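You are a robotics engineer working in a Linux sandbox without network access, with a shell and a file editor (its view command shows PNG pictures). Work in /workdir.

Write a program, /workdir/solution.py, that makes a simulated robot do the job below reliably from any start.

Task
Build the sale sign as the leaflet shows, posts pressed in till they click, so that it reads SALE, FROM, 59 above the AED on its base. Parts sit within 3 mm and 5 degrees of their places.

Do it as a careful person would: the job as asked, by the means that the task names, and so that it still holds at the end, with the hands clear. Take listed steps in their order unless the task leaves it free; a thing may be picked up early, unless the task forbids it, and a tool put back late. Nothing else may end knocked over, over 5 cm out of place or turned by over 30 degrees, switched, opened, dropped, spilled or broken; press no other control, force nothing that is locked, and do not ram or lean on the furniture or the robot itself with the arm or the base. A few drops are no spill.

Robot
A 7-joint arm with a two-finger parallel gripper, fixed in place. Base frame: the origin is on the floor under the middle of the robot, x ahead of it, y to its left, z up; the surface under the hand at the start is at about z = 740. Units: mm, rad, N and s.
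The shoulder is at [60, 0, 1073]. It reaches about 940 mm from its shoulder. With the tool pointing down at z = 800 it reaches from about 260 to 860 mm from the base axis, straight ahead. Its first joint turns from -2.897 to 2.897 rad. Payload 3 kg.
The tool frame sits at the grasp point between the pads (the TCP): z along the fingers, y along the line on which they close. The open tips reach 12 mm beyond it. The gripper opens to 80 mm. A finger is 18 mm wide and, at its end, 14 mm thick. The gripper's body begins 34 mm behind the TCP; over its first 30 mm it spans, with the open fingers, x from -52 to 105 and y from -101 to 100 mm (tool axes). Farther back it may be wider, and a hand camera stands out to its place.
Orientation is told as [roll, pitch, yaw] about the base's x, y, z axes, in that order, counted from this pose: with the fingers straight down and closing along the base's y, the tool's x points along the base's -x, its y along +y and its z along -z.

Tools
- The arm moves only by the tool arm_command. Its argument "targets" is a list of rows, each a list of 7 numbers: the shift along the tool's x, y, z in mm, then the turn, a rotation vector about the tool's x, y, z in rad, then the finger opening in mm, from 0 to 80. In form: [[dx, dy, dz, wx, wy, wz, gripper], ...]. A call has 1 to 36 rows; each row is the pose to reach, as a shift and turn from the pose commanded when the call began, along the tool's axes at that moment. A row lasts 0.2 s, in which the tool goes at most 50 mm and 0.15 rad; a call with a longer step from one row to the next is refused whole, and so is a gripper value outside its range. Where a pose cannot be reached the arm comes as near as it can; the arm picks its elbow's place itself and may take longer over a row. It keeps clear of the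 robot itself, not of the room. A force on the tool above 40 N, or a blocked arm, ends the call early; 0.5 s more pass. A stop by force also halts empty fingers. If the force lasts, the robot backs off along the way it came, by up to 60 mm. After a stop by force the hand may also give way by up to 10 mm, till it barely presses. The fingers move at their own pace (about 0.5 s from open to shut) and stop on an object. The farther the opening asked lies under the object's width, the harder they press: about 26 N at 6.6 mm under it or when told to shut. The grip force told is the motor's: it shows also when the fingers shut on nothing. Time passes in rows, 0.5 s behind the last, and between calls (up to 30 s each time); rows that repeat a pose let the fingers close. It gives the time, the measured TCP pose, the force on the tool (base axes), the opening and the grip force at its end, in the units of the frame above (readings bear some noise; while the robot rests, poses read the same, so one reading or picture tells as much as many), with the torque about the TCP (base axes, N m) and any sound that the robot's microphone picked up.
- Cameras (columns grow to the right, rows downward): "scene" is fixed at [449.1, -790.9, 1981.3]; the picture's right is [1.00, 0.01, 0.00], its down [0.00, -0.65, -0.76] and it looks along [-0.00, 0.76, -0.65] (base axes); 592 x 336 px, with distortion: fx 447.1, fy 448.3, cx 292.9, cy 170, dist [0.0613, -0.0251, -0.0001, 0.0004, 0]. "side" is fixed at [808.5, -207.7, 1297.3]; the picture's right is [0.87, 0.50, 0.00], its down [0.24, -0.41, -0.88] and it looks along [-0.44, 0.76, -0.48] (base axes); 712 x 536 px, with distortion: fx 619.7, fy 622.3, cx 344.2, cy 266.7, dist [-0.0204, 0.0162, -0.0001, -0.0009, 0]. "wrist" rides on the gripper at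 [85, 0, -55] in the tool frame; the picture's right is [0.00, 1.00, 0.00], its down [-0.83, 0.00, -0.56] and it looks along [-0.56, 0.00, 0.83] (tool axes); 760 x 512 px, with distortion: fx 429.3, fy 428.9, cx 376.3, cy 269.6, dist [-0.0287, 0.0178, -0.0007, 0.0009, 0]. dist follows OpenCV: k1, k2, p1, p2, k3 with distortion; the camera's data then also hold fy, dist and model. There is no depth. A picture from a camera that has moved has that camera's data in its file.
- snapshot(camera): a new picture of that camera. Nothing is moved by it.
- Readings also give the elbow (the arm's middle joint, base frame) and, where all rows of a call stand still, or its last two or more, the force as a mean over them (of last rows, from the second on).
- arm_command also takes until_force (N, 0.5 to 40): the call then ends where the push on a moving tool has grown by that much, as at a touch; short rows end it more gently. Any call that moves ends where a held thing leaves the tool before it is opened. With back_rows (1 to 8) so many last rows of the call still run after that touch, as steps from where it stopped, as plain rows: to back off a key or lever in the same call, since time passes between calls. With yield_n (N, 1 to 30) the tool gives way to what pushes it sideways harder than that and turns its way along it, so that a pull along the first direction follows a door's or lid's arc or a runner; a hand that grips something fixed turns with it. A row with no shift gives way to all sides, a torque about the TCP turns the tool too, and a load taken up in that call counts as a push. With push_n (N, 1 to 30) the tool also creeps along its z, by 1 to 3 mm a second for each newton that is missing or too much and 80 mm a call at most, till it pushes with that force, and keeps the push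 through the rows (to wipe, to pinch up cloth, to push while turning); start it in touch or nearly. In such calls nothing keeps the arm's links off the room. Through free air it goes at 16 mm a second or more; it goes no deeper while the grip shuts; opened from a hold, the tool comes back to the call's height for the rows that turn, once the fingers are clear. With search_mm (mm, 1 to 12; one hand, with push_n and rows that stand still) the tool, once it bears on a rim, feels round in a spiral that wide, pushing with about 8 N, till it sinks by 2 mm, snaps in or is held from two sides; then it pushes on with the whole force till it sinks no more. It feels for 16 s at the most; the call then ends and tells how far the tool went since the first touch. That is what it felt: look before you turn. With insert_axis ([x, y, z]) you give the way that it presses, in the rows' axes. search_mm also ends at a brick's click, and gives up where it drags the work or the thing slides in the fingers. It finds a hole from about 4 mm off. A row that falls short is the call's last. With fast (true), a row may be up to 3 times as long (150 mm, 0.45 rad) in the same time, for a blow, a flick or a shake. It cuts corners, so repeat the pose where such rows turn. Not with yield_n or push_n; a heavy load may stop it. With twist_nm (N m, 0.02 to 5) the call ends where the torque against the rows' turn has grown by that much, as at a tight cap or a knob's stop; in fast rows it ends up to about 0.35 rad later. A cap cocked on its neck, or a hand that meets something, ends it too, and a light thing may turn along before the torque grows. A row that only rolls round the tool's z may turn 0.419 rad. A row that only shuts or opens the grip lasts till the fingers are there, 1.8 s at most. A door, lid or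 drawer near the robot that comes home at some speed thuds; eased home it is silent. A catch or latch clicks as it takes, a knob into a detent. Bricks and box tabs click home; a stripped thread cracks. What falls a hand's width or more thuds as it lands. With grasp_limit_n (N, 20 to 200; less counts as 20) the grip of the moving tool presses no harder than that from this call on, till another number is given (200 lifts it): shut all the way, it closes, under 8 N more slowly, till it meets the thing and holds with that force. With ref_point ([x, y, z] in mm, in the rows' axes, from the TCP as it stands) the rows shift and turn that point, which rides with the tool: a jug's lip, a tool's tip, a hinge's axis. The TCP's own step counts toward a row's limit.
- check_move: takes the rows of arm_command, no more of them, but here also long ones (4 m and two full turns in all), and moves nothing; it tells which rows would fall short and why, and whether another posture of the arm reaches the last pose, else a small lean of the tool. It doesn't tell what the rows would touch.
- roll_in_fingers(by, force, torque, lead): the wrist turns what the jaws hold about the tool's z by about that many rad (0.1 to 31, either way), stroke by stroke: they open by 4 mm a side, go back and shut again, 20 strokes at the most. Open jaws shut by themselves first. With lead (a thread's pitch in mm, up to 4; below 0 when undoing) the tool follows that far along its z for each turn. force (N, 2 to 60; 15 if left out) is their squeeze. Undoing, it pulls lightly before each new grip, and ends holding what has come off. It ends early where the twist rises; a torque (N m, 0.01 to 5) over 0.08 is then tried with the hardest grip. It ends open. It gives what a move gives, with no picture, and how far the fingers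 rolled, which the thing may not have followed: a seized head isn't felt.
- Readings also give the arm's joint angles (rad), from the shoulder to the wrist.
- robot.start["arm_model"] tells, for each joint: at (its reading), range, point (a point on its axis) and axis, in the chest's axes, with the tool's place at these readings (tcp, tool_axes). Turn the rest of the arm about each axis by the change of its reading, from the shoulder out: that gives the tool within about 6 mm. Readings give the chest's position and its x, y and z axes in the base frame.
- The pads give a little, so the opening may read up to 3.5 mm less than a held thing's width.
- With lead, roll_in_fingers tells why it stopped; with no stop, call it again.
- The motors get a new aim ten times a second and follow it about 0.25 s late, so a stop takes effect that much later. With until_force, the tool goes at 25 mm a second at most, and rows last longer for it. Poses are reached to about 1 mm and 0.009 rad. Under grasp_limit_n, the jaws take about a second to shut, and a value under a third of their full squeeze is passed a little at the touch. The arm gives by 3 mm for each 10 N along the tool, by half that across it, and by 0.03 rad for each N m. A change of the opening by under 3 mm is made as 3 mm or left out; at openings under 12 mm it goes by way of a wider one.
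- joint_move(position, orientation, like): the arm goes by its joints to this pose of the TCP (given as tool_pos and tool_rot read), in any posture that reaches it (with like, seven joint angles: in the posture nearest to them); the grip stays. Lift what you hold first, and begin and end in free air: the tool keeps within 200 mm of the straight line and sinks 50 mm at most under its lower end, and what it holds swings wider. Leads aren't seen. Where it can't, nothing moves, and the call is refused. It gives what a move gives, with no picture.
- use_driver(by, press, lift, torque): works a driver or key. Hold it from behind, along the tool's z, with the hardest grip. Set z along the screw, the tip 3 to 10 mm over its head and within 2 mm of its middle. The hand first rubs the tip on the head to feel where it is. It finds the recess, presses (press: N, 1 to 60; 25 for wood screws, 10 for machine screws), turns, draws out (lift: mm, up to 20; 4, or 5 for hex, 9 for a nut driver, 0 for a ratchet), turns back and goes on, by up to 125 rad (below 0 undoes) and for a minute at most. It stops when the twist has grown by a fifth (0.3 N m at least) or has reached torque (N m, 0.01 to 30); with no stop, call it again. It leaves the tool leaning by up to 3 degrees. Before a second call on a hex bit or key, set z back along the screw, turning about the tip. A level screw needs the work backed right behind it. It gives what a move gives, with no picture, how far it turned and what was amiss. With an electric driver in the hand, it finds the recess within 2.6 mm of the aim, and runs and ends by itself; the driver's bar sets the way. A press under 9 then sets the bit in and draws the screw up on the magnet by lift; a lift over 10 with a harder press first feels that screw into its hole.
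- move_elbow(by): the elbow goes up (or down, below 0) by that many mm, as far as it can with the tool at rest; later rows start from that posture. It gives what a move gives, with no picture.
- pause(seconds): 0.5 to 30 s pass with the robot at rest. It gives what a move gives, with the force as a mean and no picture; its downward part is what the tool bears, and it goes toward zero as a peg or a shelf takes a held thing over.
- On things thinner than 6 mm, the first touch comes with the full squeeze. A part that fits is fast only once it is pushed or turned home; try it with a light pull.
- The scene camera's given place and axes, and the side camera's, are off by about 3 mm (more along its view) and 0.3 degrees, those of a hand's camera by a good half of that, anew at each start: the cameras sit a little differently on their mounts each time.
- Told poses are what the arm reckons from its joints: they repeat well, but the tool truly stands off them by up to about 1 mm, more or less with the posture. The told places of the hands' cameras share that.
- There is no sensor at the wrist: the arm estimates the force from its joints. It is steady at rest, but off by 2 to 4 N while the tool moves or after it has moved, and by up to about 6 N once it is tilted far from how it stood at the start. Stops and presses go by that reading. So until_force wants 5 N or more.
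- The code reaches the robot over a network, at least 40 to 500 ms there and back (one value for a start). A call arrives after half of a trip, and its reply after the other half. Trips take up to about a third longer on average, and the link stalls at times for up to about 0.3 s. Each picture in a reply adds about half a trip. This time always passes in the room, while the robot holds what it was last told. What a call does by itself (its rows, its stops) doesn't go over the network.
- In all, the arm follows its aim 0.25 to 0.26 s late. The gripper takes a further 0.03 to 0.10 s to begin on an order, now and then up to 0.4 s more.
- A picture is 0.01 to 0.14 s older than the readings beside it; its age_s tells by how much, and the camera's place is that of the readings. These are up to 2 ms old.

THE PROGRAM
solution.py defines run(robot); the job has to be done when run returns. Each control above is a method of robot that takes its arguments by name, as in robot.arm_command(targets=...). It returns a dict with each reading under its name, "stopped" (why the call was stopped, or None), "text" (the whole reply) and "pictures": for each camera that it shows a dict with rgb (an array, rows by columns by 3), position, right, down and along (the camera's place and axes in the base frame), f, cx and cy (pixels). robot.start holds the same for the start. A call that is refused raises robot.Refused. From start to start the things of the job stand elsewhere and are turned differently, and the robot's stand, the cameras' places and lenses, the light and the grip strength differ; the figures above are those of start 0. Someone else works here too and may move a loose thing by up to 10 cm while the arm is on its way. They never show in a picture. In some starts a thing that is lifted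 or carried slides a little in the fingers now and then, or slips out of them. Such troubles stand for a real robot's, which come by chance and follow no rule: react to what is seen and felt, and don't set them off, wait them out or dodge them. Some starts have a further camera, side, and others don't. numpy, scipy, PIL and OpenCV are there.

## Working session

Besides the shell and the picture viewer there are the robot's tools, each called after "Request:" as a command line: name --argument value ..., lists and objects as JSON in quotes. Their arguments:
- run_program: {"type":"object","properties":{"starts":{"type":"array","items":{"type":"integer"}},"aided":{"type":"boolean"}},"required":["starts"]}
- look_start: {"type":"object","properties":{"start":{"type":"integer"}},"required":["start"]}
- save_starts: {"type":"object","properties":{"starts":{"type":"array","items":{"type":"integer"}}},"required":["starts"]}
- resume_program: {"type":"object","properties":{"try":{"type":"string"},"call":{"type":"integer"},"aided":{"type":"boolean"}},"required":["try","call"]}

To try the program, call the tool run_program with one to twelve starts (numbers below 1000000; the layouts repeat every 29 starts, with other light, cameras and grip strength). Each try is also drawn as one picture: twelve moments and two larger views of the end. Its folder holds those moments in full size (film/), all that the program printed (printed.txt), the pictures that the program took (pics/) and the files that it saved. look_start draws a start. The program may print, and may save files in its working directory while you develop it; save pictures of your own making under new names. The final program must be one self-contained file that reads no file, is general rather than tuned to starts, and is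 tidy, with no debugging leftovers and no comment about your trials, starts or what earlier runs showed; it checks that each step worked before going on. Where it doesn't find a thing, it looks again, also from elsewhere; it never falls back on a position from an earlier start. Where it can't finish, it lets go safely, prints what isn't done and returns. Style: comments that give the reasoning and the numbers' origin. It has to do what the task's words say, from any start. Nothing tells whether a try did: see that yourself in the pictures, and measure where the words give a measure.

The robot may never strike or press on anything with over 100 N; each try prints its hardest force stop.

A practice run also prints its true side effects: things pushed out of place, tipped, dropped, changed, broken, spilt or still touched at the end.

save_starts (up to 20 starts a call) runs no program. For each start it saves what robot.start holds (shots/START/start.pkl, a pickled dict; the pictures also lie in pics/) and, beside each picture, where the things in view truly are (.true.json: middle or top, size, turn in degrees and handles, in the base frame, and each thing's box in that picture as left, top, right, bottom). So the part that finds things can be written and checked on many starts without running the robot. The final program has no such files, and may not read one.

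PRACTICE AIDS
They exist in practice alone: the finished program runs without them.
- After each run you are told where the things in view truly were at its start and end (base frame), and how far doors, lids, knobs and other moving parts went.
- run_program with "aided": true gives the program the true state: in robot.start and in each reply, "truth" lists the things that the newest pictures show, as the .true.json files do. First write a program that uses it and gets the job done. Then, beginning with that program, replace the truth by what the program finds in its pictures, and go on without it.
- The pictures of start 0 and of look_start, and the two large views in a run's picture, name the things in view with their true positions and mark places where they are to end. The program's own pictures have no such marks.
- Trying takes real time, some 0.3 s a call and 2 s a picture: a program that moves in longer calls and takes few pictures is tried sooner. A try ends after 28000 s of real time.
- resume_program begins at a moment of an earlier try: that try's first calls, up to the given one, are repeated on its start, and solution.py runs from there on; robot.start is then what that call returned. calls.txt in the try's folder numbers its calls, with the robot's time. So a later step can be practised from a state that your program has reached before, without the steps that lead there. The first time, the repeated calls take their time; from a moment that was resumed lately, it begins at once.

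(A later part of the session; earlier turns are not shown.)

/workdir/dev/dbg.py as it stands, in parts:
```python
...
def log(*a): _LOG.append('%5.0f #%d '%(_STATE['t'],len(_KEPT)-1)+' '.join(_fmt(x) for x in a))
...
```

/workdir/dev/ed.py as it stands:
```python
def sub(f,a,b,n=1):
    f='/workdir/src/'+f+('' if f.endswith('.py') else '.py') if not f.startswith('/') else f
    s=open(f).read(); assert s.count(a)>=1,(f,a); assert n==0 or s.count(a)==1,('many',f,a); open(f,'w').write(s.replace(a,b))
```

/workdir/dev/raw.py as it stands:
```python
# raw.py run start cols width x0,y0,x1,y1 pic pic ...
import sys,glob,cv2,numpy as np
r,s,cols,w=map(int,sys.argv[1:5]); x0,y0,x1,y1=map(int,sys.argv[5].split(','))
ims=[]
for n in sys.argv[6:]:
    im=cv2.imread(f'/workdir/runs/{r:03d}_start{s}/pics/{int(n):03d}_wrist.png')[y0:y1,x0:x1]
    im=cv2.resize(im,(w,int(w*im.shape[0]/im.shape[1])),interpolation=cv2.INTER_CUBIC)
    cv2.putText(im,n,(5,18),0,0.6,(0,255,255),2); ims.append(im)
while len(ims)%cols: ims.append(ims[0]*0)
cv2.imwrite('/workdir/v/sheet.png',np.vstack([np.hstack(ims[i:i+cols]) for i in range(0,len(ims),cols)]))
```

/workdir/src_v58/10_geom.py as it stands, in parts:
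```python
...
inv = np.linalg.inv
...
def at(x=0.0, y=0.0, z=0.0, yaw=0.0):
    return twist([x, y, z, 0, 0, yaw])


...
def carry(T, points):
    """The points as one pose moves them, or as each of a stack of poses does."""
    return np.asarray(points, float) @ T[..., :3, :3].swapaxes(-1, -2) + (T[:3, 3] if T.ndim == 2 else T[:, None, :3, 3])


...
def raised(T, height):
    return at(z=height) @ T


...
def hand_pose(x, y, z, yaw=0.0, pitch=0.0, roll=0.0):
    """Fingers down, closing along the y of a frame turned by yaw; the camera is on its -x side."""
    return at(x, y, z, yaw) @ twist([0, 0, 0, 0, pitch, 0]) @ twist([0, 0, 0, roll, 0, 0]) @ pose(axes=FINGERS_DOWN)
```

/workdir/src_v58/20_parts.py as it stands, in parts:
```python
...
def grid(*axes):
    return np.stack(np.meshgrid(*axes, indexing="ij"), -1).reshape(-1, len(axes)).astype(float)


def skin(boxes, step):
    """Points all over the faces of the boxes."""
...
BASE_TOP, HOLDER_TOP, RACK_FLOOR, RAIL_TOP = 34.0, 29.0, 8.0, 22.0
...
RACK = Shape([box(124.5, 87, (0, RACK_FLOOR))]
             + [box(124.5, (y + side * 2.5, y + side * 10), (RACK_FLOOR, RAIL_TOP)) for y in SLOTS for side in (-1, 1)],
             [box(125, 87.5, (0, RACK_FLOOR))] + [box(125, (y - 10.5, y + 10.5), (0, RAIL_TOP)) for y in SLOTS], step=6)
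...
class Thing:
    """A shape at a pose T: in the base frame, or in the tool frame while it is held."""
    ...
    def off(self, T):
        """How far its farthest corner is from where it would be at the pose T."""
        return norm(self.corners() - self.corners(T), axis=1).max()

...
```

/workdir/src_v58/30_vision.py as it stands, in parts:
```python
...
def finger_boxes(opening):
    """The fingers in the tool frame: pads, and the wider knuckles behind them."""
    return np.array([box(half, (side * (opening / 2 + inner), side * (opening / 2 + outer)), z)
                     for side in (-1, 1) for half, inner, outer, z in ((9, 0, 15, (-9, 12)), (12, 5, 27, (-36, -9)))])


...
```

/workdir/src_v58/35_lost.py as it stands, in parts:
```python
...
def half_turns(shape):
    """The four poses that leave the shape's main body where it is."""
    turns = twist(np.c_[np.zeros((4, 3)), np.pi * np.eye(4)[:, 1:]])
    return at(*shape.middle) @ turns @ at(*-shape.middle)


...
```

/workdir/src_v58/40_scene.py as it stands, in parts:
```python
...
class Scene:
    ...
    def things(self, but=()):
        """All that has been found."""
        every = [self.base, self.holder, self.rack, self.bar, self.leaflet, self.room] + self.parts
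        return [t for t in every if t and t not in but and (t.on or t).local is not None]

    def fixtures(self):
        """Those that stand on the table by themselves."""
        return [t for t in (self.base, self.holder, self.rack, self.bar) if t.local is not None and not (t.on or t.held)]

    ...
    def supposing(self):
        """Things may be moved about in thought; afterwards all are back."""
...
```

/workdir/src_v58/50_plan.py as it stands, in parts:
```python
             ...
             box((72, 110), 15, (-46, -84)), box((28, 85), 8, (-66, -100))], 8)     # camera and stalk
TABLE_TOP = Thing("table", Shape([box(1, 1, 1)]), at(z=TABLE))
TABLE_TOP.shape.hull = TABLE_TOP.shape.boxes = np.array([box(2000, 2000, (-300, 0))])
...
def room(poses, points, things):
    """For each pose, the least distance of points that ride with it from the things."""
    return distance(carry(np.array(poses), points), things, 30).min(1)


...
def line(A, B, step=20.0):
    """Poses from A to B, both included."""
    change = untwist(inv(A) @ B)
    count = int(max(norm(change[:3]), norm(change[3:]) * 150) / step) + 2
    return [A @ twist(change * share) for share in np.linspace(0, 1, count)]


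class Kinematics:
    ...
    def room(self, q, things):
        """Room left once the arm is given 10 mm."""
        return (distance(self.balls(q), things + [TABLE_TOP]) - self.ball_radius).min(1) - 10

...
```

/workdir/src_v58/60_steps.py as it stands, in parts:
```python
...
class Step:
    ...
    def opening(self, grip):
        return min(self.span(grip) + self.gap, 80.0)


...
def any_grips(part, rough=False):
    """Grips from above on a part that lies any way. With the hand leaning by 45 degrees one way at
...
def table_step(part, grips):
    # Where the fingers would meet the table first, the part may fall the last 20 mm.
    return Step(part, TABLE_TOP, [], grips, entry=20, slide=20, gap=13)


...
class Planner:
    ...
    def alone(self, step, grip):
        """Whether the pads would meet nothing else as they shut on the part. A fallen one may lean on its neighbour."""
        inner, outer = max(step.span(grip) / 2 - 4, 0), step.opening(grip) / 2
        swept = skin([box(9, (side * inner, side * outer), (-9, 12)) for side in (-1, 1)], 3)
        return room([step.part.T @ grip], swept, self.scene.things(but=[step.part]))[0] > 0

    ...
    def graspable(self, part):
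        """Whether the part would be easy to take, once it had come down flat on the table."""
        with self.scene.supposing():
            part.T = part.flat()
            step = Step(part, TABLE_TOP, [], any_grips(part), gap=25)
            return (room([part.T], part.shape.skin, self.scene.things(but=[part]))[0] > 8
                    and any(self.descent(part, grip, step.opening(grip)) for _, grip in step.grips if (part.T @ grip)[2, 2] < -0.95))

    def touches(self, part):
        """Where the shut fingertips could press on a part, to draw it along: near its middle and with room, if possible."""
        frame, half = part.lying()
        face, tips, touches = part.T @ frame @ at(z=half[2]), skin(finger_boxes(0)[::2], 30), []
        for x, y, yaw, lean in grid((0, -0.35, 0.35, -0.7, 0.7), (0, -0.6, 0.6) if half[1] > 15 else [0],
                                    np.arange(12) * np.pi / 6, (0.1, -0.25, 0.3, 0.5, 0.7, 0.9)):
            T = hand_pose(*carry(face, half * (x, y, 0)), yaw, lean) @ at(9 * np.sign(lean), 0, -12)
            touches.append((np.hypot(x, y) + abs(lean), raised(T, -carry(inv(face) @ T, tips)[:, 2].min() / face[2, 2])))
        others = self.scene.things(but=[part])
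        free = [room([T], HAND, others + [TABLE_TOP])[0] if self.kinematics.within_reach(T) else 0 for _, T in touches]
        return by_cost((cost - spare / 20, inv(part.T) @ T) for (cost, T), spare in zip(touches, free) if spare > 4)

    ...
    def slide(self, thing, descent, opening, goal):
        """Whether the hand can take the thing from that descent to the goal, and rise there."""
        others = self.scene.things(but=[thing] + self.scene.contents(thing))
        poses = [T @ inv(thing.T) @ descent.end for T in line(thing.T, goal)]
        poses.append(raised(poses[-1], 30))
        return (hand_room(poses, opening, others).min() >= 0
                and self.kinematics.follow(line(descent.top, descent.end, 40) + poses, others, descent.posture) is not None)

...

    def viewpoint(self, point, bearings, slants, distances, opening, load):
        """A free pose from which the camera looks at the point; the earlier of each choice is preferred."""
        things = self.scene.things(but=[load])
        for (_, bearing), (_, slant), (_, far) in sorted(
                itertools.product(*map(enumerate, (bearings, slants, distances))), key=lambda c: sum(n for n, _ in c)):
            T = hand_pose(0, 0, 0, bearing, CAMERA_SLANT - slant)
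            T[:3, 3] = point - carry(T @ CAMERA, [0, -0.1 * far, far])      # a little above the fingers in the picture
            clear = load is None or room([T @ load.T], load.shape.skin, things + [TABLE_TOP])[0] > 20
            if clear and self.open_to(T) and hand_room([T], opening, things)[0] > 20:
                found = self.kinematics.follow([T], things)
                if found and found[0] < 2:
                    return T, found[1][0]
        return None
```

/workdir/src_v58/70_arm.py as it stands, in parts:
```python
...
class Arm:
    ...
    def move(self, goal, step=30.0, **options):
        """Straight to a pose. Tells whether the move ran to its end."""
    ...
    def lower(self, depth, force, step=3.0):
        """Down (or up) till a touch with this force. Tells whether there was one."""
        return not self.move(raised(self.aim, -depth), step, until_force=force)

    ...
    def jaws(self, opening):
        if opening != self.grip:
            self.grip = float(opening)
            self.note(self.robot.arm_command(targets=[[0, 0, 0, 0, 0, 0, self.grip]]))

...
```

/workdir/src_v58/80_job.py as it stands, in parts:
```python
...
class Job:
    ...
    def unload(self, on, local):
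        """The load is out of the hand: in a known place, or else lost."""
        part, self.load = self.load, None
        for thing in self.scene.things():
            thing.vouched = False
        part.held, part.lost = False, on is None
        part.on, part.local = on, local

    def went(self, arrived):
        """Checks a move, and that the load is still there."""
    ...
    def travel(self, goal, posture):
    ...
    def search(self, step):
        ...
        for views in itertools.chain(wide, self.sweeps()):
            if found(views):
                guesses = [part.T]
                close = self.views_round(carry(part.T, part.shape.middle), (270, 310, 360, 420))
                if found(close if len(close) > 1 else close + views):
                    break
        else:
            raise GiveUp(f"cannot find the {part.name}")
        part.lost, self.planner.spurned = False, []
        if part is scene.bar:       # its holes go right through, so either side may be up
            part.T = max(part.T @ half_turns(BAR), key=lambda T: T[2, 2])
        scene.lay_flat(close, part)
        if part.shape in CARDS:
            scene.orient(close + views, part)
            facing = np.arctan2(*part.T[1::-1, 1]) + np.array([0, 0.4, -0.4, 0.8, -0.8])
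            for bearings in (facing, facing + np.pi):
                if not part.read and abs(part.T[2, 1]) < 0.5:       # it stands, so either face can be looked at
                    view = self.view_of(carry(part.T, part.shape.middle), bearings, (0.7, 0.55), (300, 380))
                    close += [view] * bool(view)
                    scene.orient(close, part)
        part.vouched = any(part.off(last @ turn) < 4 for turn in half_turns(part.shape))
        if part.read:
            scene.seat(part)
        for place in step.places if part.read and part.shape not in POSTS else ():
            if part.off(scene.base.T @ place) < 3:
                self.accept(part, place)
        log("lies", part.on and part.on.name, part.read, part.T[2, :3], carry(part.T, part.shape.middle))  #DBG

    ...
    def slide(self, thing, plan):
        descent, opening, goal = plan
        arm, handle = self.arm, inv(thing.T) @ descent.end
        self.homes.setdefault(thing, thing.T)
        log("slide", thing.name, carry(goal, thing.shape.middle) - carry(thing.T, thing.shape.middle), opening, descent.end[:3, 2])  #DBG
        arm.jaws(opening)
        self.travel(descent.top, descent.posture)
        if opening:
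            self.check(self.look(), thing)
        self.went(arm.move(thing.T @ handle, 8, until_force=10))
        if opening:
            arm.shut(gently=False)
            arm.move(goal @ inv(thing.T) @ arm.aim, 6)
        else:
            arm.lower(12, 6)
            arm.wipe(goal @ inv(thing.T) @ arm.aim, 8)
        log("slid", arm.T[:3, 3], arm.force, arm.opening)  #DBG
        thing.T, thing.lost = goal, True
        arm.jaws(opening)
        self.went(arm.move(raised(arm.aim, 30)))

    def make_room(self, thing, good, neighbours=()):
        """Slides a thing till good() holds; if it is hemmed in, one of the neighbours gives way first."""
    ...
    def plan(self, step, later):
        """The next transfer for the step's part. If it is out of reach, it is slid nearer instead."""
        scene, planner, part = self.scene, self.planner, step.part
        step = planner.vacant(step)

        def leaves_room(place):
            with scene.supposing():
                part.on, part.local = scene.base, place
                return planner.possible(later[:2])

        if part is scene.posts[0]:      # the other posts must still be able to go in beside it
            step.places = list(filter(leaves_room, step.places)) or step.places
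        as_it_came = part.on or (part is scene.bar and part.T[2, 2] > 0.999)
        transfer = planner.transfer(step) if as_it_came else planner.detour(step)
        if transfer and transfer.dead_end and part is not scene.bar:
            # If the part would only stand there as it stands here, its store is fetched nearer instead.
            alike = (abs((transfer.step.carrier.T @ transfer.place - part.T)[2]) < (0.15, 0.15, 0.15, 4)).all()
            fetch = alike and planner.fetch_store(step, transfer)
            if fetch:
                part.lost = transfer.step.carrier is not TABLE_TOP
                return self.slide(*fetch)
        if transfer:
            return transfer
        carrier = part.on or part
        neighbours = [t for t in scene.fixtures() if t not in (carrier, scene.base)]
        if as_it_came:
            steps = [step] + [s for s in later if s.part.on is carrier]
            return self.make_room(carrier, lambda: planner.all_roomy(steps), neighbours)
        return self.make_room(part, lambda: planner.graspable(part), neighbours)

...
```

```bash
cd /workdir; python - <<'EOF'
import glob,os
print(' '.join([os.path.basename(p)[:3] for p in sorted(glob.glob('/workdir/runs/061_start206/pics/*_wrist.png'))][55:]))
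EOF
awk '$2>380' runs/061_start206/calls.txt | awk '{printf "%s:%d%s ", $1,$2,substr($4,1,1)}' | cut -c1-2600 | fold -w 220
```

```text
219 221 229 234 236 239 242 245 247 249 255 259 261 264 270 274 277 280 283 287 291 301 306 310 314 317 321 324 327 330 343 346 350 353 356 359 364 368 375 378 381 385 388 391 394 398 405 408 411 414 417 420 424 428 435 438 441 444 448 451 454 458 464 467 471 474 477 480 483 487 494 497 500 503 506 509 513 517 524 527 530 533 536 539 543 547 554 557 560 563 566 569 573 577 583 586 589 592 595 598 602 606 612 615 618 621 624 627 631 635 641 644 647 650 653 656 659 664 670 673 676 679 682 685 688 692 699 702 705 708 711 714 717 721 728 731 735 738 741 744 747 751 758 761 764 767 771 774 777 781 787 790 793 796 799 802 806 810 817 820 823 826 829 832
223:381a 224:381s 225:382a 226:384a 227:385s 228:386a 229:388p 230:390a 231:392j 232:394p 233:394s 234:397j 235:398p 236:398s 237:402j 238:404p 239:404s 240:410j 241:412p 242:412s 243:414j 244:416p 245:416s 246:420j 247:
421p 248:421s 249:436a 250:438j 251:439p 252:439s 253:444a 254:445a 255:452a 256:453a 257:454a 258:455a 259:458j 260:460p 261:460s 262:466a 263:468j 264:469p 265:469s 266:472j 267:474j 268:477a 269:477s 270:480j 271:482j
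 272:483p 273:483s 274:486j 275:487p 276:488s 277:492j 278:493p 279:493s 280:500j 281:502p 282:502s 283:504j 284:505p 285:506s 286:510j 287:511p 288:511s 289:520a 290:522j 291:523p 292:526a 293:527a 294:532a 295:533a 296
:534a 297:535a 298:537j 299:538p 300:538s 301:541j 302:542p 303:542s 304:547j 305:548p 306:548s 307:555j 308:556p 309:556s 310:558j 311:560p 312:560s 313:564j 314:565p 315:565s 316:574a 317:577j 318:578p 319:578s 320:580
j 321:582j 322:583p 323:583s 324:585a 325:587a 326:589a 327:590j 328:592j 329:593p 330:593s 331:596j 332:597p 333:597s 334:602j 335:603p 336:603s 337:609j 338:610p 339:611s 340:613j 341:614p 342:615s 343:619j 344:620p 34
5:620s 346:631j 347:632p 348:632s 349:634j 350:636j 351:637p 352:637s 353:639a 354:641a 355:642a 356:645j 357:646p 358:646s 359:649j 360:650p 361:650s 362:655j 363:656p 364:656s 365:662j 366:664p 367:664s 368:666j 369:66
7p 370:668s 371:672j 372:673p 373:673s 374:684j 375:685p 376:685s 377:687j 378:689j 379:690p 380:690s 381:692a 382:694a 383:695a 384:697j 385:699j 386:700p 387:700s 388:703j 389:704p 390:704s 391:709j 392:710p 393:710s 3
94:716j 395:717p 396:718s 397:720j 398:721p 399:721s 400:726j 401:727p 402:727s 403:738j 404:739p 405:739s 406:741j 407:743j 408:744p 409:744s 410:746a 411:747a 412:749a 413:752j 414:753p 415:753s 416:756j 417:757p 418:7
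57s 419:762j 420:763p 421:763s 422:769j 423:770p 424:771s 425:773j 426:774p 427:775s 428:779j 429:780p 430:780s 431:791j 432:792p 433:792s 434:795j 435:796j 436:798p 437:798s 438:800a 439:801a 440:803a 441:805j 442:807p 
443:807s 444:809j 445:811p 446:811s 447:815j 448:817p 449:817s 450:823j 451:824p 452:824s 453:827j 454:828p 455:828s 456:832j 457:833p 458:834s 459:845j 460:846p 461:846s 462:848j 463:850j 464:851p 465:851s 466:854a 467:
855a 468:857a 469:858j 470:860j 471:861p 472:861s 473:864j 474:865p 475:865s 476:870j 477:871p 478:871s 479:877j 480:879p 481:879s 482:881j 483:883p 484:883s 485:887j 486:888p 487:888s 488:900j 489:901p 490:901s 491:903j
 492:905j 493:906p 494:906s 495:908a 496:909a 497:911a 498:913j 499:914j 500:916p 501:916s 502:919j 503:920p 504:920s 505:924j 506:926p 507:926s 508:932j 509:933p 510:933s 511:936j
```

View /workdir/runs/061_start206/film.png

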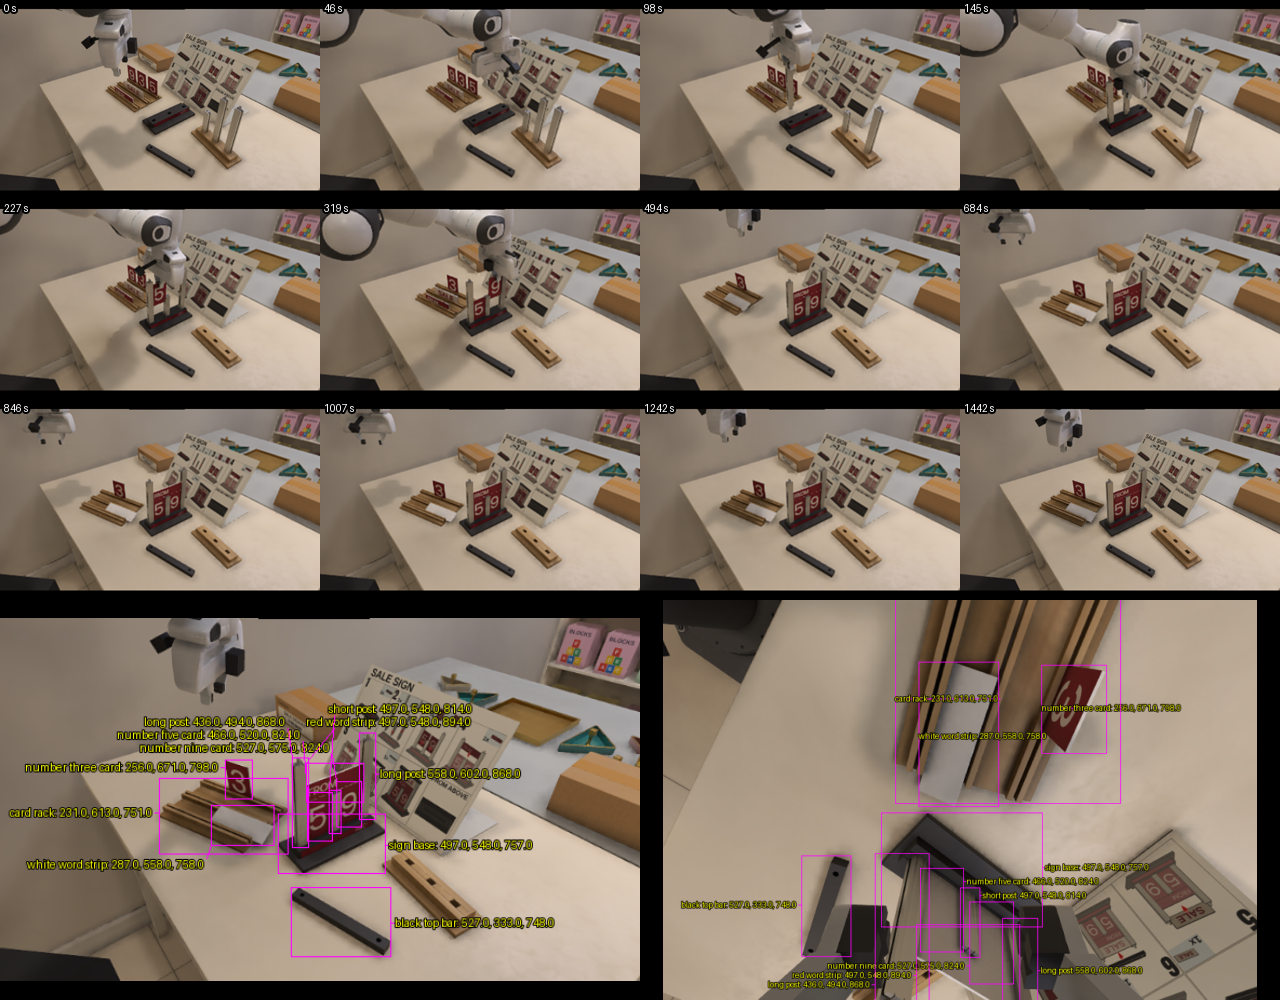

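```bash
cd /workdir; python dev/raw.py 61 206 4 480 0,0,760,512 261 280 283 301 310 330 343 375 405 435 464 494 524 554 583 612
```

```text
(no output)
```

View /workdir/v/sheet.png

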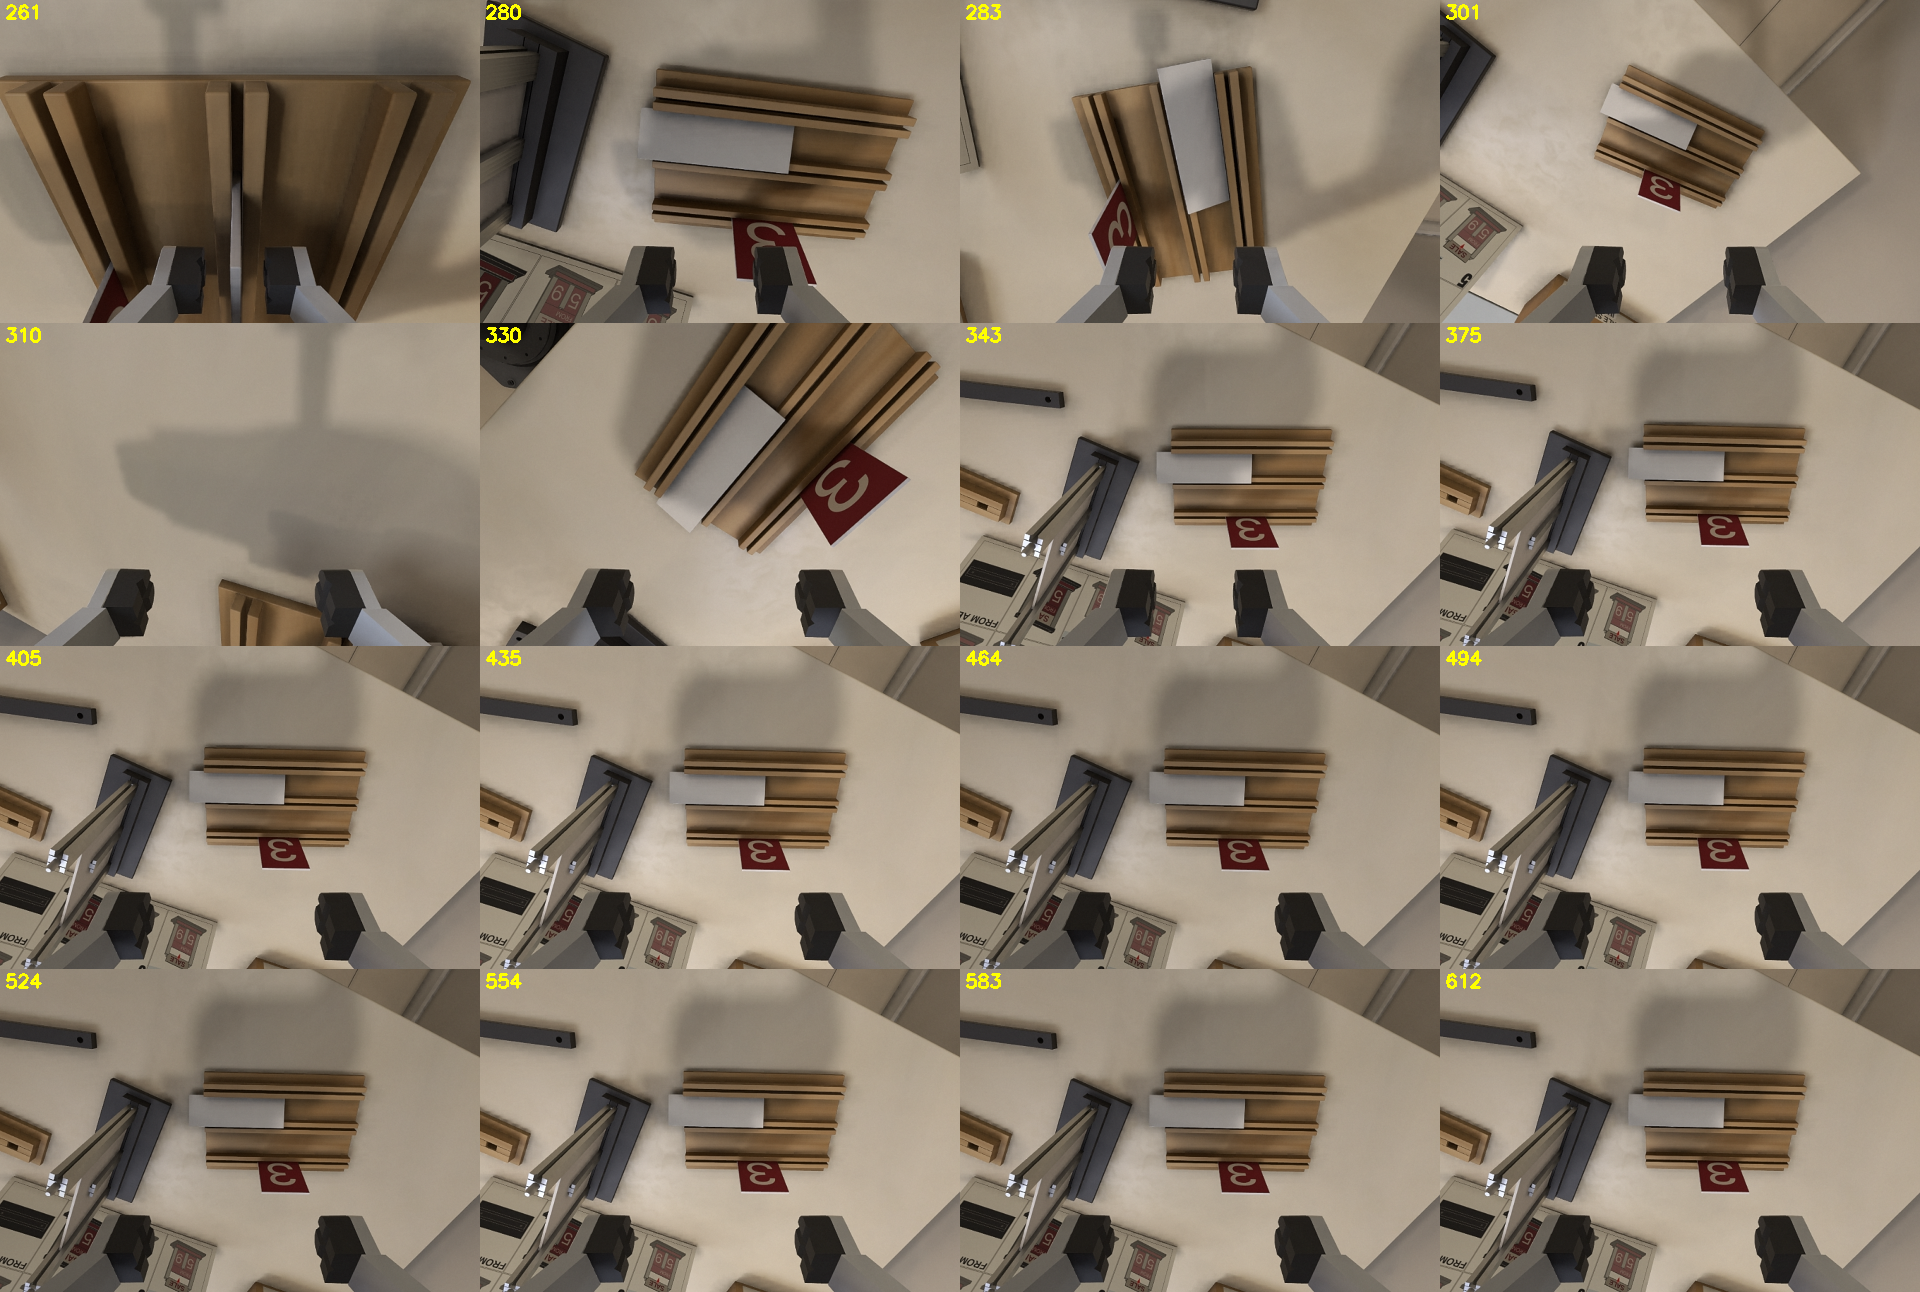

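```bash
cd /workdir; python dev/raw.py 61 206 3 560 0,0,760,512 364 368 394 398 424 428; python - <<'EOF'
import json,numpy as np
for n in (368,398,428,458):
    j=json.load(open(f'/workdir/runs/061_start206/pics/{n}_wrist.json')); print(n,{k:np.round(j[k],2).tolist() for k in ('position','right','along')})
EOF
```

```text
368 {'position': [358.3, 507.7, 861.6], 'right': [-0.37, -0.87, -0.31], 'along': [-0.42, 0.46, -0.78]}
398 {'position': [357.6, 508.3, 862.2], 'right': [-0.38, -0.88, -0.3], 'along': [-0.42, 0.45, -0.79]}
428 {'position': [358.3, 508.2, 861.9], 'right': [-0.38, -0.88, -0.3], 'along': [-0.42, 0.45, -0.79]}
458 {'position': [357.7, 508.2, 862.1], 'right': [-0.38, -0.88, -0.3], 'along': [-0.42, 0.45, -0.79]}
```

View /workdir/v/sheet.png

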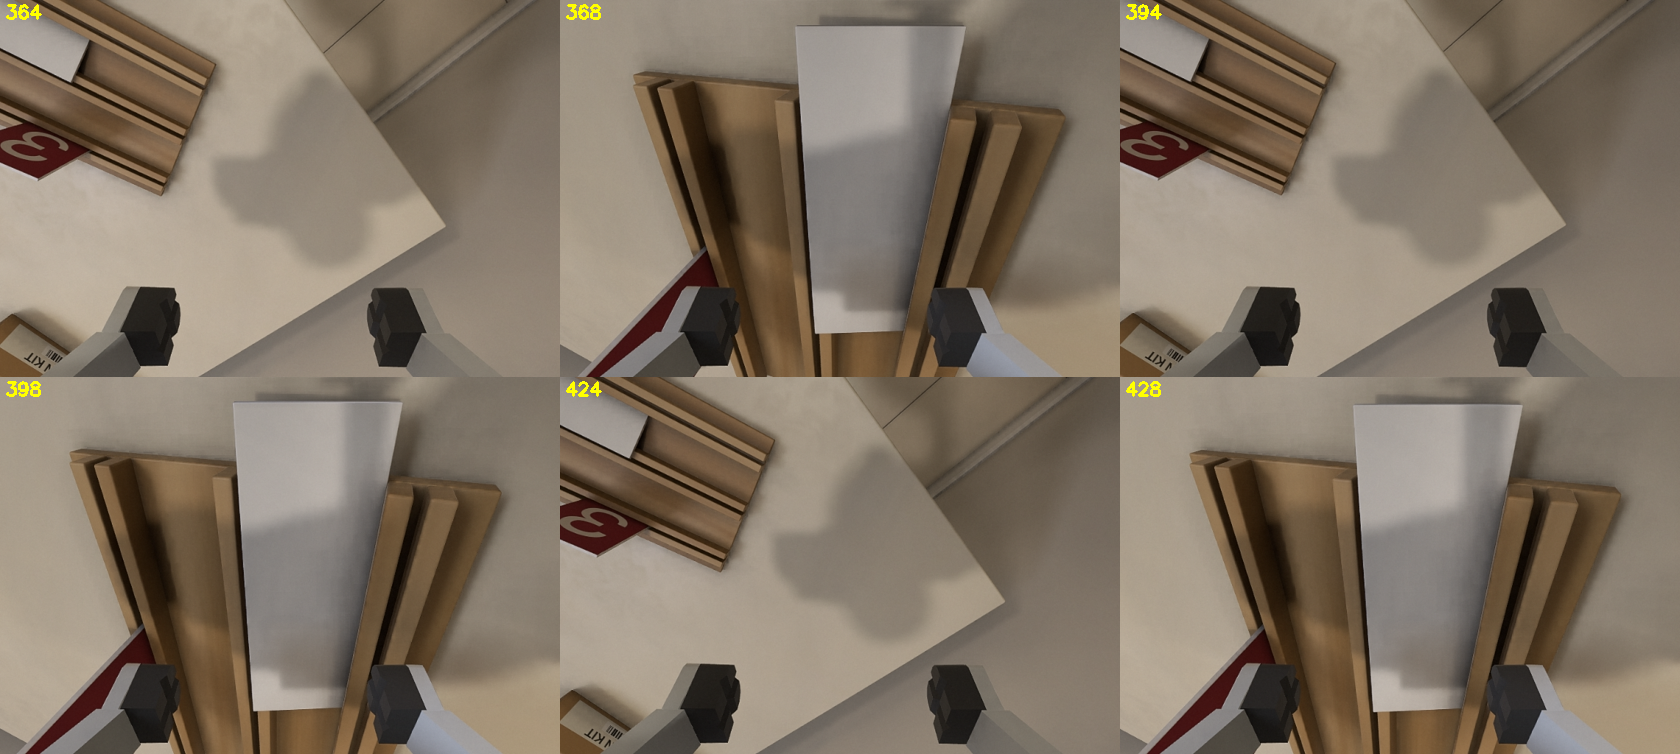

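```bash
cd /workdir; for f in $(grep -l "Cannot go on" runs/0[3-6]*/printed.txt); do echo "$(dirname $f | cut -d/ -f2): $(grep -h "Cannot go on" $f | cut -c15-90)"; done; ls cases | head -30; grep -n "def review" -A22 src/40_scene.py; grep -n "def lying" -A22 src/20_parts.py; grep -n "def wipe" -A12 src/70_arm.py;  grep -n "def lower" -A12 src/70_arm.py; grep -n "def hand_pose" -A6 src/*.py; cat dev/case.py | head -40
```

```text
030_start64: the arm keeps meeting something.
030_start67: the card rack cannot be slid back.
036_start82: the card rack cannot be slid back.
037_start91: cannot find the second long post.
043_start118: the FROM has shifted in the fingers.
055_start164: the FROM cannot be brought within reach.
061_start206: the hand met something at the SALE.
000.pkl
001.pkl
002.pkl
003.pkl
004.pkl
005.pkl
006.pkl
007.pkl
008.pkl
009.pkl
010.pkl
011.pkl
012.pkl
013.pkl
014.pkl
015.pkl
016.pkl
017.pkl
018.pkl
019.pkl
020.pkl
021.pkl
022.pkl
023.pkl
024.pkl
025.pkl
026.pkl
027.pkl
028.pkl
029.pkl
64:    def review(self, views, but):
65-        """What falls may knock other things a little aside."""
66-        for thing in self.fixtures():
67-            before = thing.T
68-            if thing is not but and self.refine(views, thing, 12, 2) < 0.45:
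69-                thing.T = before
70-        for card in self.contents(self.rack):
71-            before = card.T
72-            if card is not but and self.refine_part(views, card) < 0.6:
73-                card.T = before
74-
75-    def refine_part(self, views, part):
76-        """Fits a part that is about to be taken; gives the share of its edges that were met."""
77-        things = self.things()
78-        if part.on is self.holder:
79-            spread = (0.5, 0.5, 0.5, 0.01, 0.01, 0.02)
80-        elif part.on is self.rack:      # a card may lean, and stand anywhere along its slot
81-            lean = np.arange(-0.15, 0.151, 0.5 / part.shape.high[2])
82-            search_edges(views, part, grid([0], (-1, -0.5, 0, 0.5, 1), [0], lean, [0], [0]), things)
83-            fit_edges(views, [part], (0, 0.7, 0, 0.02, 0, 0.01), things)
84-            along = grid(np.arange(-6, 6.1, 0.25), [0], [0], [0], [0], [0])
85-            search_edges(views, part, along, things, cost=0.01 * abs(along[:, 0]))
86-            spread = (1, 0.7, 0.3, 0.02, 0, 0.01)
138:    def lying(self, rank=0):
139-        """A frame in its middle, with z along its most (or second most) upright axis and x along the
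140-        longer of the other two; and its half sizes in that frame."""
141-        size, axes = self.shape.size, np.eye(3)
142-        k = np.argsort(-abs(self.T[2, :3]))[rank]
143-        x, z = axes[(size * (1 - axes[k])).argmax()], axes[k] * np.sign(self.T[2, k])
144-        frame = pose(self.shape.middle, np.array([x, np.cross(z, x), z]).T)
145-        return frame, size @ abs(frame[:3, :3]) / 2
146-
147-    def flat(self):
148-        """Its pose if it came down on the table, with the side up that is most nearly so."""
149-        frame, half = self.lying()
150-        T = self.T @ frame
151-        return at(*T[:2, 3], TABLE + half[2], yaw_of(T)) @ inv(frame)
152-
153-
46:    def wipe(self, goal, force):
47-        """Sideways to a pose, pressing down with this force; the robot sets the height."""
48-        self.move(goal, 7, push_n=force, insert_axis=(-self.aim[2, :3]).tolist())
49-        self.aim = self.T
50-
51-    def feel(self, reach, force):
52-        """Feels round on a rim in a spiral this wide, and goes in where it sinks."""
53-        self.move(self.aim, push_n=force, search_mm=reach, insert_axis=(-self.aim[2, :3]).tolist())
54-        self.aim = self.T
55-
56-    def jump(self, goal, posture):
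57-        """To a pose by the joints."""
58-        with warnings.catch_warnings():       # with a level hand the angles are not unique, but any will do
42:    def lower(self, depth, force, step=3.0):
43-        """Down (or up) till a touch with this force. Tells whether there was one."""
44-        return not self.move(raised(self.aim, -depth), step, until_force=force)
45-
46-    def wipe(self, goal, force):
47-        """Sideways to a pose, pressing down with this force; the robot sets the height."""
48-        self.move(goal, 7, push_n=force, insert_axis=(-self.aim[2, :3]).tolist())
49-        self.aim = self.T
50-
51-    def feel(self, reach, force):
52-        """Feels round on a rim in a spiral this wide, and goes in where it sinks."""
53-        self.move(self.aim, push_n=force, search_mm=reach, insert_axis=(-self.aim[2, :3]).tolist())
54-        self.aim = self.T
src/10_geom.py:63:def hand_pose(x, y, z, yaw=0.0, pitch=0.0, roll=0.0):
src/10_geom.py-64-    """Fingers down, closing along the y of a frame turned by yaw; the camera is on its -x side."""
src/10_geom.py-65-    return at(x, y, z, yaw) @ twist([0, 0, 0, 0, pitch, 0]) @ twist([0, 0, 0, roll, 0, 0]) @ pose(axes=FINGERS_DOWN)
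src/10_geom.py-66-
src/10_geom.py-67-
import load
from load import *
START=pickle.load(open(glob.glob('/workdir/shots/*/start.pkl')[0],'rb'))
def job_at(r,s,i):
    class R: start=START
    K=kept(r,s); v,S=restore(K[i]); J=Job(R); J.scene=S; J.planner=Planner(J.kinematics,S); J.arm.q=K[i]['q']; J.arm.T=J.arm.aim=K[i]['T']
    if S.room.local is None: S.room.local=find_table([restore(k)[0] for k in K[:6]],J.kinematics.shoulder,S.fixtures())
    if S.numbers[0].print is None:
        for k in K[::-1]:
            if k.get('prints'):
                for t,p in zip([S.base,S.holder,S.rack,S.bar]+S.parts,k['prints']): t.print=p
                break
    five,nine=(next(c for c in S.numbers if c.name==n) for n in '59'); base=S.base; outer=(-POST_X,POST_X)
    J.steps=[post_step(S.posts[0], base, outer), post_step(S.posts[1], base, [0]), post_step(S.posts[2], base, outer),card_step(five, base, -POST_X / 2, 0), card_step(nine, base, POST_X / 2, 0),card_step(S.strips[0], base, 0, 100), card_step(S.strips[1], base, 0, 140), bar_step(S.bar, base)]
    return J,v
```

```bash
cd /workdir/dev; cat > e.py <<'EOF'
from ed import sub
sub('60_steps','''    def viewpoint(self,''','''    def shove(self, part):
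        """A level push on the end of a part that lies between the rack's rails, till nearly half of it sticks out
        and can be taken: (descent, goal), or None. Drawn by a press from above, it would take the rack along."""
        rack = self.scene.rack
        points, middle = (carry(inv(rack.T) @ part.T, p) for p in (part.shape.skin, part.shape.middle))
        if (abs(middle) > RACK.high + (0, 0, 15)).any():
            return None
        others, level = self.scene.things(but=[part, rack]), max(points[:, 2].min(), RACK_FLOOR) + 1.5
        for side in (1, -1) if middle[0] > 0 else (-1, 1):
            far = RACK.high[0] - 8 - side * middle[0]
            goal = at(*side * far * rack.T[:3, 0]) @ part.T
            free = room(line(part.T, goal, 10), part.shape.skin, others)
            if far < 12 or free.min() < min(free[0] - 1, 4):
                continue
            with self.scene.supposing():
                part.T = goal
                step = table_step(part, any_grips(part, rough=True))
                if not any(self.alone(step, grip) and self.descent(part, grip, step.opening(grip)) for _, grip in step.grips):
                    continue
            for lean, yaw, across in grid((0, 0.3, -0.25, 0.5), np.arange(4) * np.pi / 2, (0, -5, 5)):
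                T = hand_pose(0, middle[1] + across, level, yaw, lean) @ at(9 * np.sign(lean), 0, -12)
                T[0, 3] += side * ((side * points[:, 0]).min() - (side * carry(T, TIPS)[:, 0]).max() - 5)      # 5 mm behind the part
                descent = self.descent(part, inv(part.T) @ rack.T @ T, 0)
                if descent and self.slide(part, descent, 0, goal):
                    return descent, goal
        return None

    def viewpoint(self,''')
sub('60_steps','''        face, tips, touches = part.T @ frame @ at(z=half[2]), skin(finger_boxes(0)[::2], 30), []''','''        face, touches = part.T @ frame @ at(z=half[2]), []''')
sub('60_steps','''-carry(inv(face) @ T, tips)[:, 2]''','''-carry(inv(face) @ T, TIPS)[:, 2]''')
sub('50_plan','''TABLE_TOP = Thing(''','''TIPS = skin(finger_boxes(0)[::2], 30)       # the corners of the shut pads
TABLE_TOP = Thing(''')
sub('80_job','''        thing.T, thing.lost = goal, True
        arm.jaws(opening)
        self.went(arm.move(raised(arm.aim, 30)))
''','''        self.moved(thing, goal)
        arm.jaws(opening)
        self.went(arm.move(raised(arm.aim, 30)))

    def shove(self, part, descent, goal):
        arm = self.arm
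        log("shove", part.name, (goal - part.T)[:3, 3], descent.end[:3, 3], descent.end[:3, 0], descent.end[:3, 2])  #DBG
        arm.jaws(0)
        self.travel(descent.top, descent.posture)
        self.went(arm.move(raised(descent.end, 3), 8, until_force=10))
        arm.move(raised(arm.aim, 0.8 if arm.lower(6, 5, 1) else 3))     # the tips feel for the rack's floor, and stay just off it
        log("level", arm.T[:3, 3], arm.force)  #DBG
        arm.move(goal @ inv(part.T) @ arm.aim, 5, until_force=10)
        log("shoved", arm.T[:3, 3], arm.force, arm.stopped)  #DBG
        self.moved(part, goal)
        self.went(arm.move(raised(arm.aim, 30)))

    def moved(self, thing, goal):
        """A thing that was slid has to be found again, and so have those that it may have dragged along."""
        for other in self.scene.fixtures():
            other.lost |= not other.on and room([thing.T, goal], thing.shape.skin, [other]).min() < 3
        thing.T, thing.lost = goal, True
''')
sub('80_job','''        return self.make_room(part, lambda: planner.graspable(part), neighbours)''','''        push = planner.shove(part)
        return self.shove(part, *push) if push else self.make_room(part, lambda: planner.graspable(part), neighbours)''')
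sub('80_job','''        part.lost, self.planner.spurned = False, []
''','''        part.lost = False
''')
sub('80_job','''        part.vouched = any(part.off(last @ turn) < 4 for turn in half_turns(part.shape))
''','''        stays = any(part.off(last @ turn) < 4 for turn in half_turns(part.shape))
        if not (stays and part.vouched):        # a grip gets a second chance, but not a third
            self.planner.spurned = []
        part.vouched = stays
''')
EOF
python e.py; cd ..; grep -n "def fixtures" -A4 src/40_scene.py; grep -n "def things" -A6 src/40_scene.py; grep -n "def locate" -A26 src/40_scene.py; echo "_PLAN['until']='short post'" > /tmp/r.py; ./build.sh /tmp/r.py
```

```text
37:    def fixtures(self):
38-        """Those that stand on the table by themselves."""
39-        return [t for t in (self.base, self.holder, self.rack, self.bar) if t.local is not None and not (t.on or t.held)]
40-
41-    def contents(self, thing):
32:    def things(self, but=()):
33-        """All that has been found."""
34-        every = [self.base, self.holder, self.rack, self.bar, self.leaflet, self.room] + self.parts
35-        return [t for t in every if t and t not in but and (t.on or t).local is not None]
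36-
37-    def fixtures(self):
38-        """Those that stand on the table by themselves."""
178:    def locate(self, views, thing, allowed=on_table_top):
179-        """Looks for a thing by its colour and size, then by its edges. Tells whether it is found."""
180-        before, contents = thing.local, [t for t in self.parts if t.on is thing]
181-        plan = colour_map(views, "black" if thing in (self.base, self.bar) else "wood", 11, self.things(but=[thing] + contents))
182-        best = (0.0, before)
183-        for score, T in find_patches(plan, *thing.shape.high[:2], allowed):
184-            if before is not None:      # it may have been moved, but will not have been turned round
185-                turns = [np.pi * (abs(yaw_of(inv(before) @ T)) > np.pi / 2)]
186-            else:
187-                turns = (0, np.pi) if contents else (0,)
188-            ways = []
189-            for turn in turns:
190-                thing.T = T @ at(yaw=turn)
191-                share = self.refine(views, thing, 16, 2)
192-                with self.supposing():
193-                    standing = [fit_edges(views, [t], (2, 2, 0, 0, 0, 0), self.things())[0] for t in contents[:5]]
194-                ways.append((share + np.mean(standing or [0]), share, thing.T))
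195-            _, share, T = max(ways, key=lambda way: way[0])
196-            best = max(best, (score * share, T), key=lambda b: b[0])
197-        thing.local = best[1] if best[0] > 0.3 else before
198-        log("locate", thing.name, best[0])  #DBG
199-        return best[0] > 0.3
200-
201-    def face_base(self, views):
202-        """Turns the base's frame so that the red label with the AED is on its -y side. Tells whether that was seen."""
203-        label = grid(np.linspace(-70, 40, 23), [-20.2], [19, 23, 27])
204-        seen = []
2457 solution.py
```

Request:
resume_program --try "runs/061_start206" --call 1

```text
start 206: the program ran to its end; ended at 110 s after 69 calls; force stops 0; side effects: none; picture: runs/062_start206/film.png
truly, at the start (base frame, mm): sign base middle [508.0, 559.0, 757.0], turned 42.0 degrees; number nine card middle [281.0, 832.0, 798.0], turned -40.0 degrees; number five card middle [411.0, 723.0, 798.0], turned -40.0 degrees; red word strip middle [274.0, 675.0, 768.0], turned -40.0 degrees; white word strip middle [312.0, 721.0, 773.0], turned -40.0 degrees; black top bar middle [527.0, 333.0, 748.0], turned -30.0 degrees; long post middle [693.0, 424.0, 862.0], turned -52.0 degrees; short post middle [656.0, 471.0, 809.0], turned -52.0 degrees; long post middle [730.0, 377.0, 862.0], turned -52.0 degrees; number three card middle [346.0, 778.0, 798.0], turned -40.0 degrees; card rack middle [306.0, 730.0, 751.0], turned -40.0 degrees
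truly, at the end (base frame, mm): sign base middle [496.0, 547.0, 757.0], turned 42.0 degrees; number nine card middle [281.0, 832.0, 798.0], turned -40.0 degrees; number five card middle [411.0, 723.0, 798.0], turned -40.0 degrees; red word strip middle [274.0, 675.0, 768.0], turned -40.0 degrees; white word strip middle [312.0, 721.0, 773.0], turned -40.0 degrees; black top bar middle [527.0, 333.0, 748.0], turned -30.0 degrees; long post middle [435.0, 493.0, 868.0], turned 42.0 degrees; short post middle [657.0, 471.0, 809.0], turned -52.0 degrees; long post middle [730.0, 377.0, 862.0], turned -52.0 degrees; number three card middle [346.0, 778.0, 798.0], turned -40.0 degrees; post holder middle [693.0, 424.0, 754.0], turned -52.0 degrees; card rack middle [306.0, 730.0, 751.0], turned -40.0 degrees; sale sign leaflet middle [657.0, 745.0, 873.0], turned -47.0 degrees
Not in place: short post, second long post, 5, 9, FROM, SALE, top bar.
```

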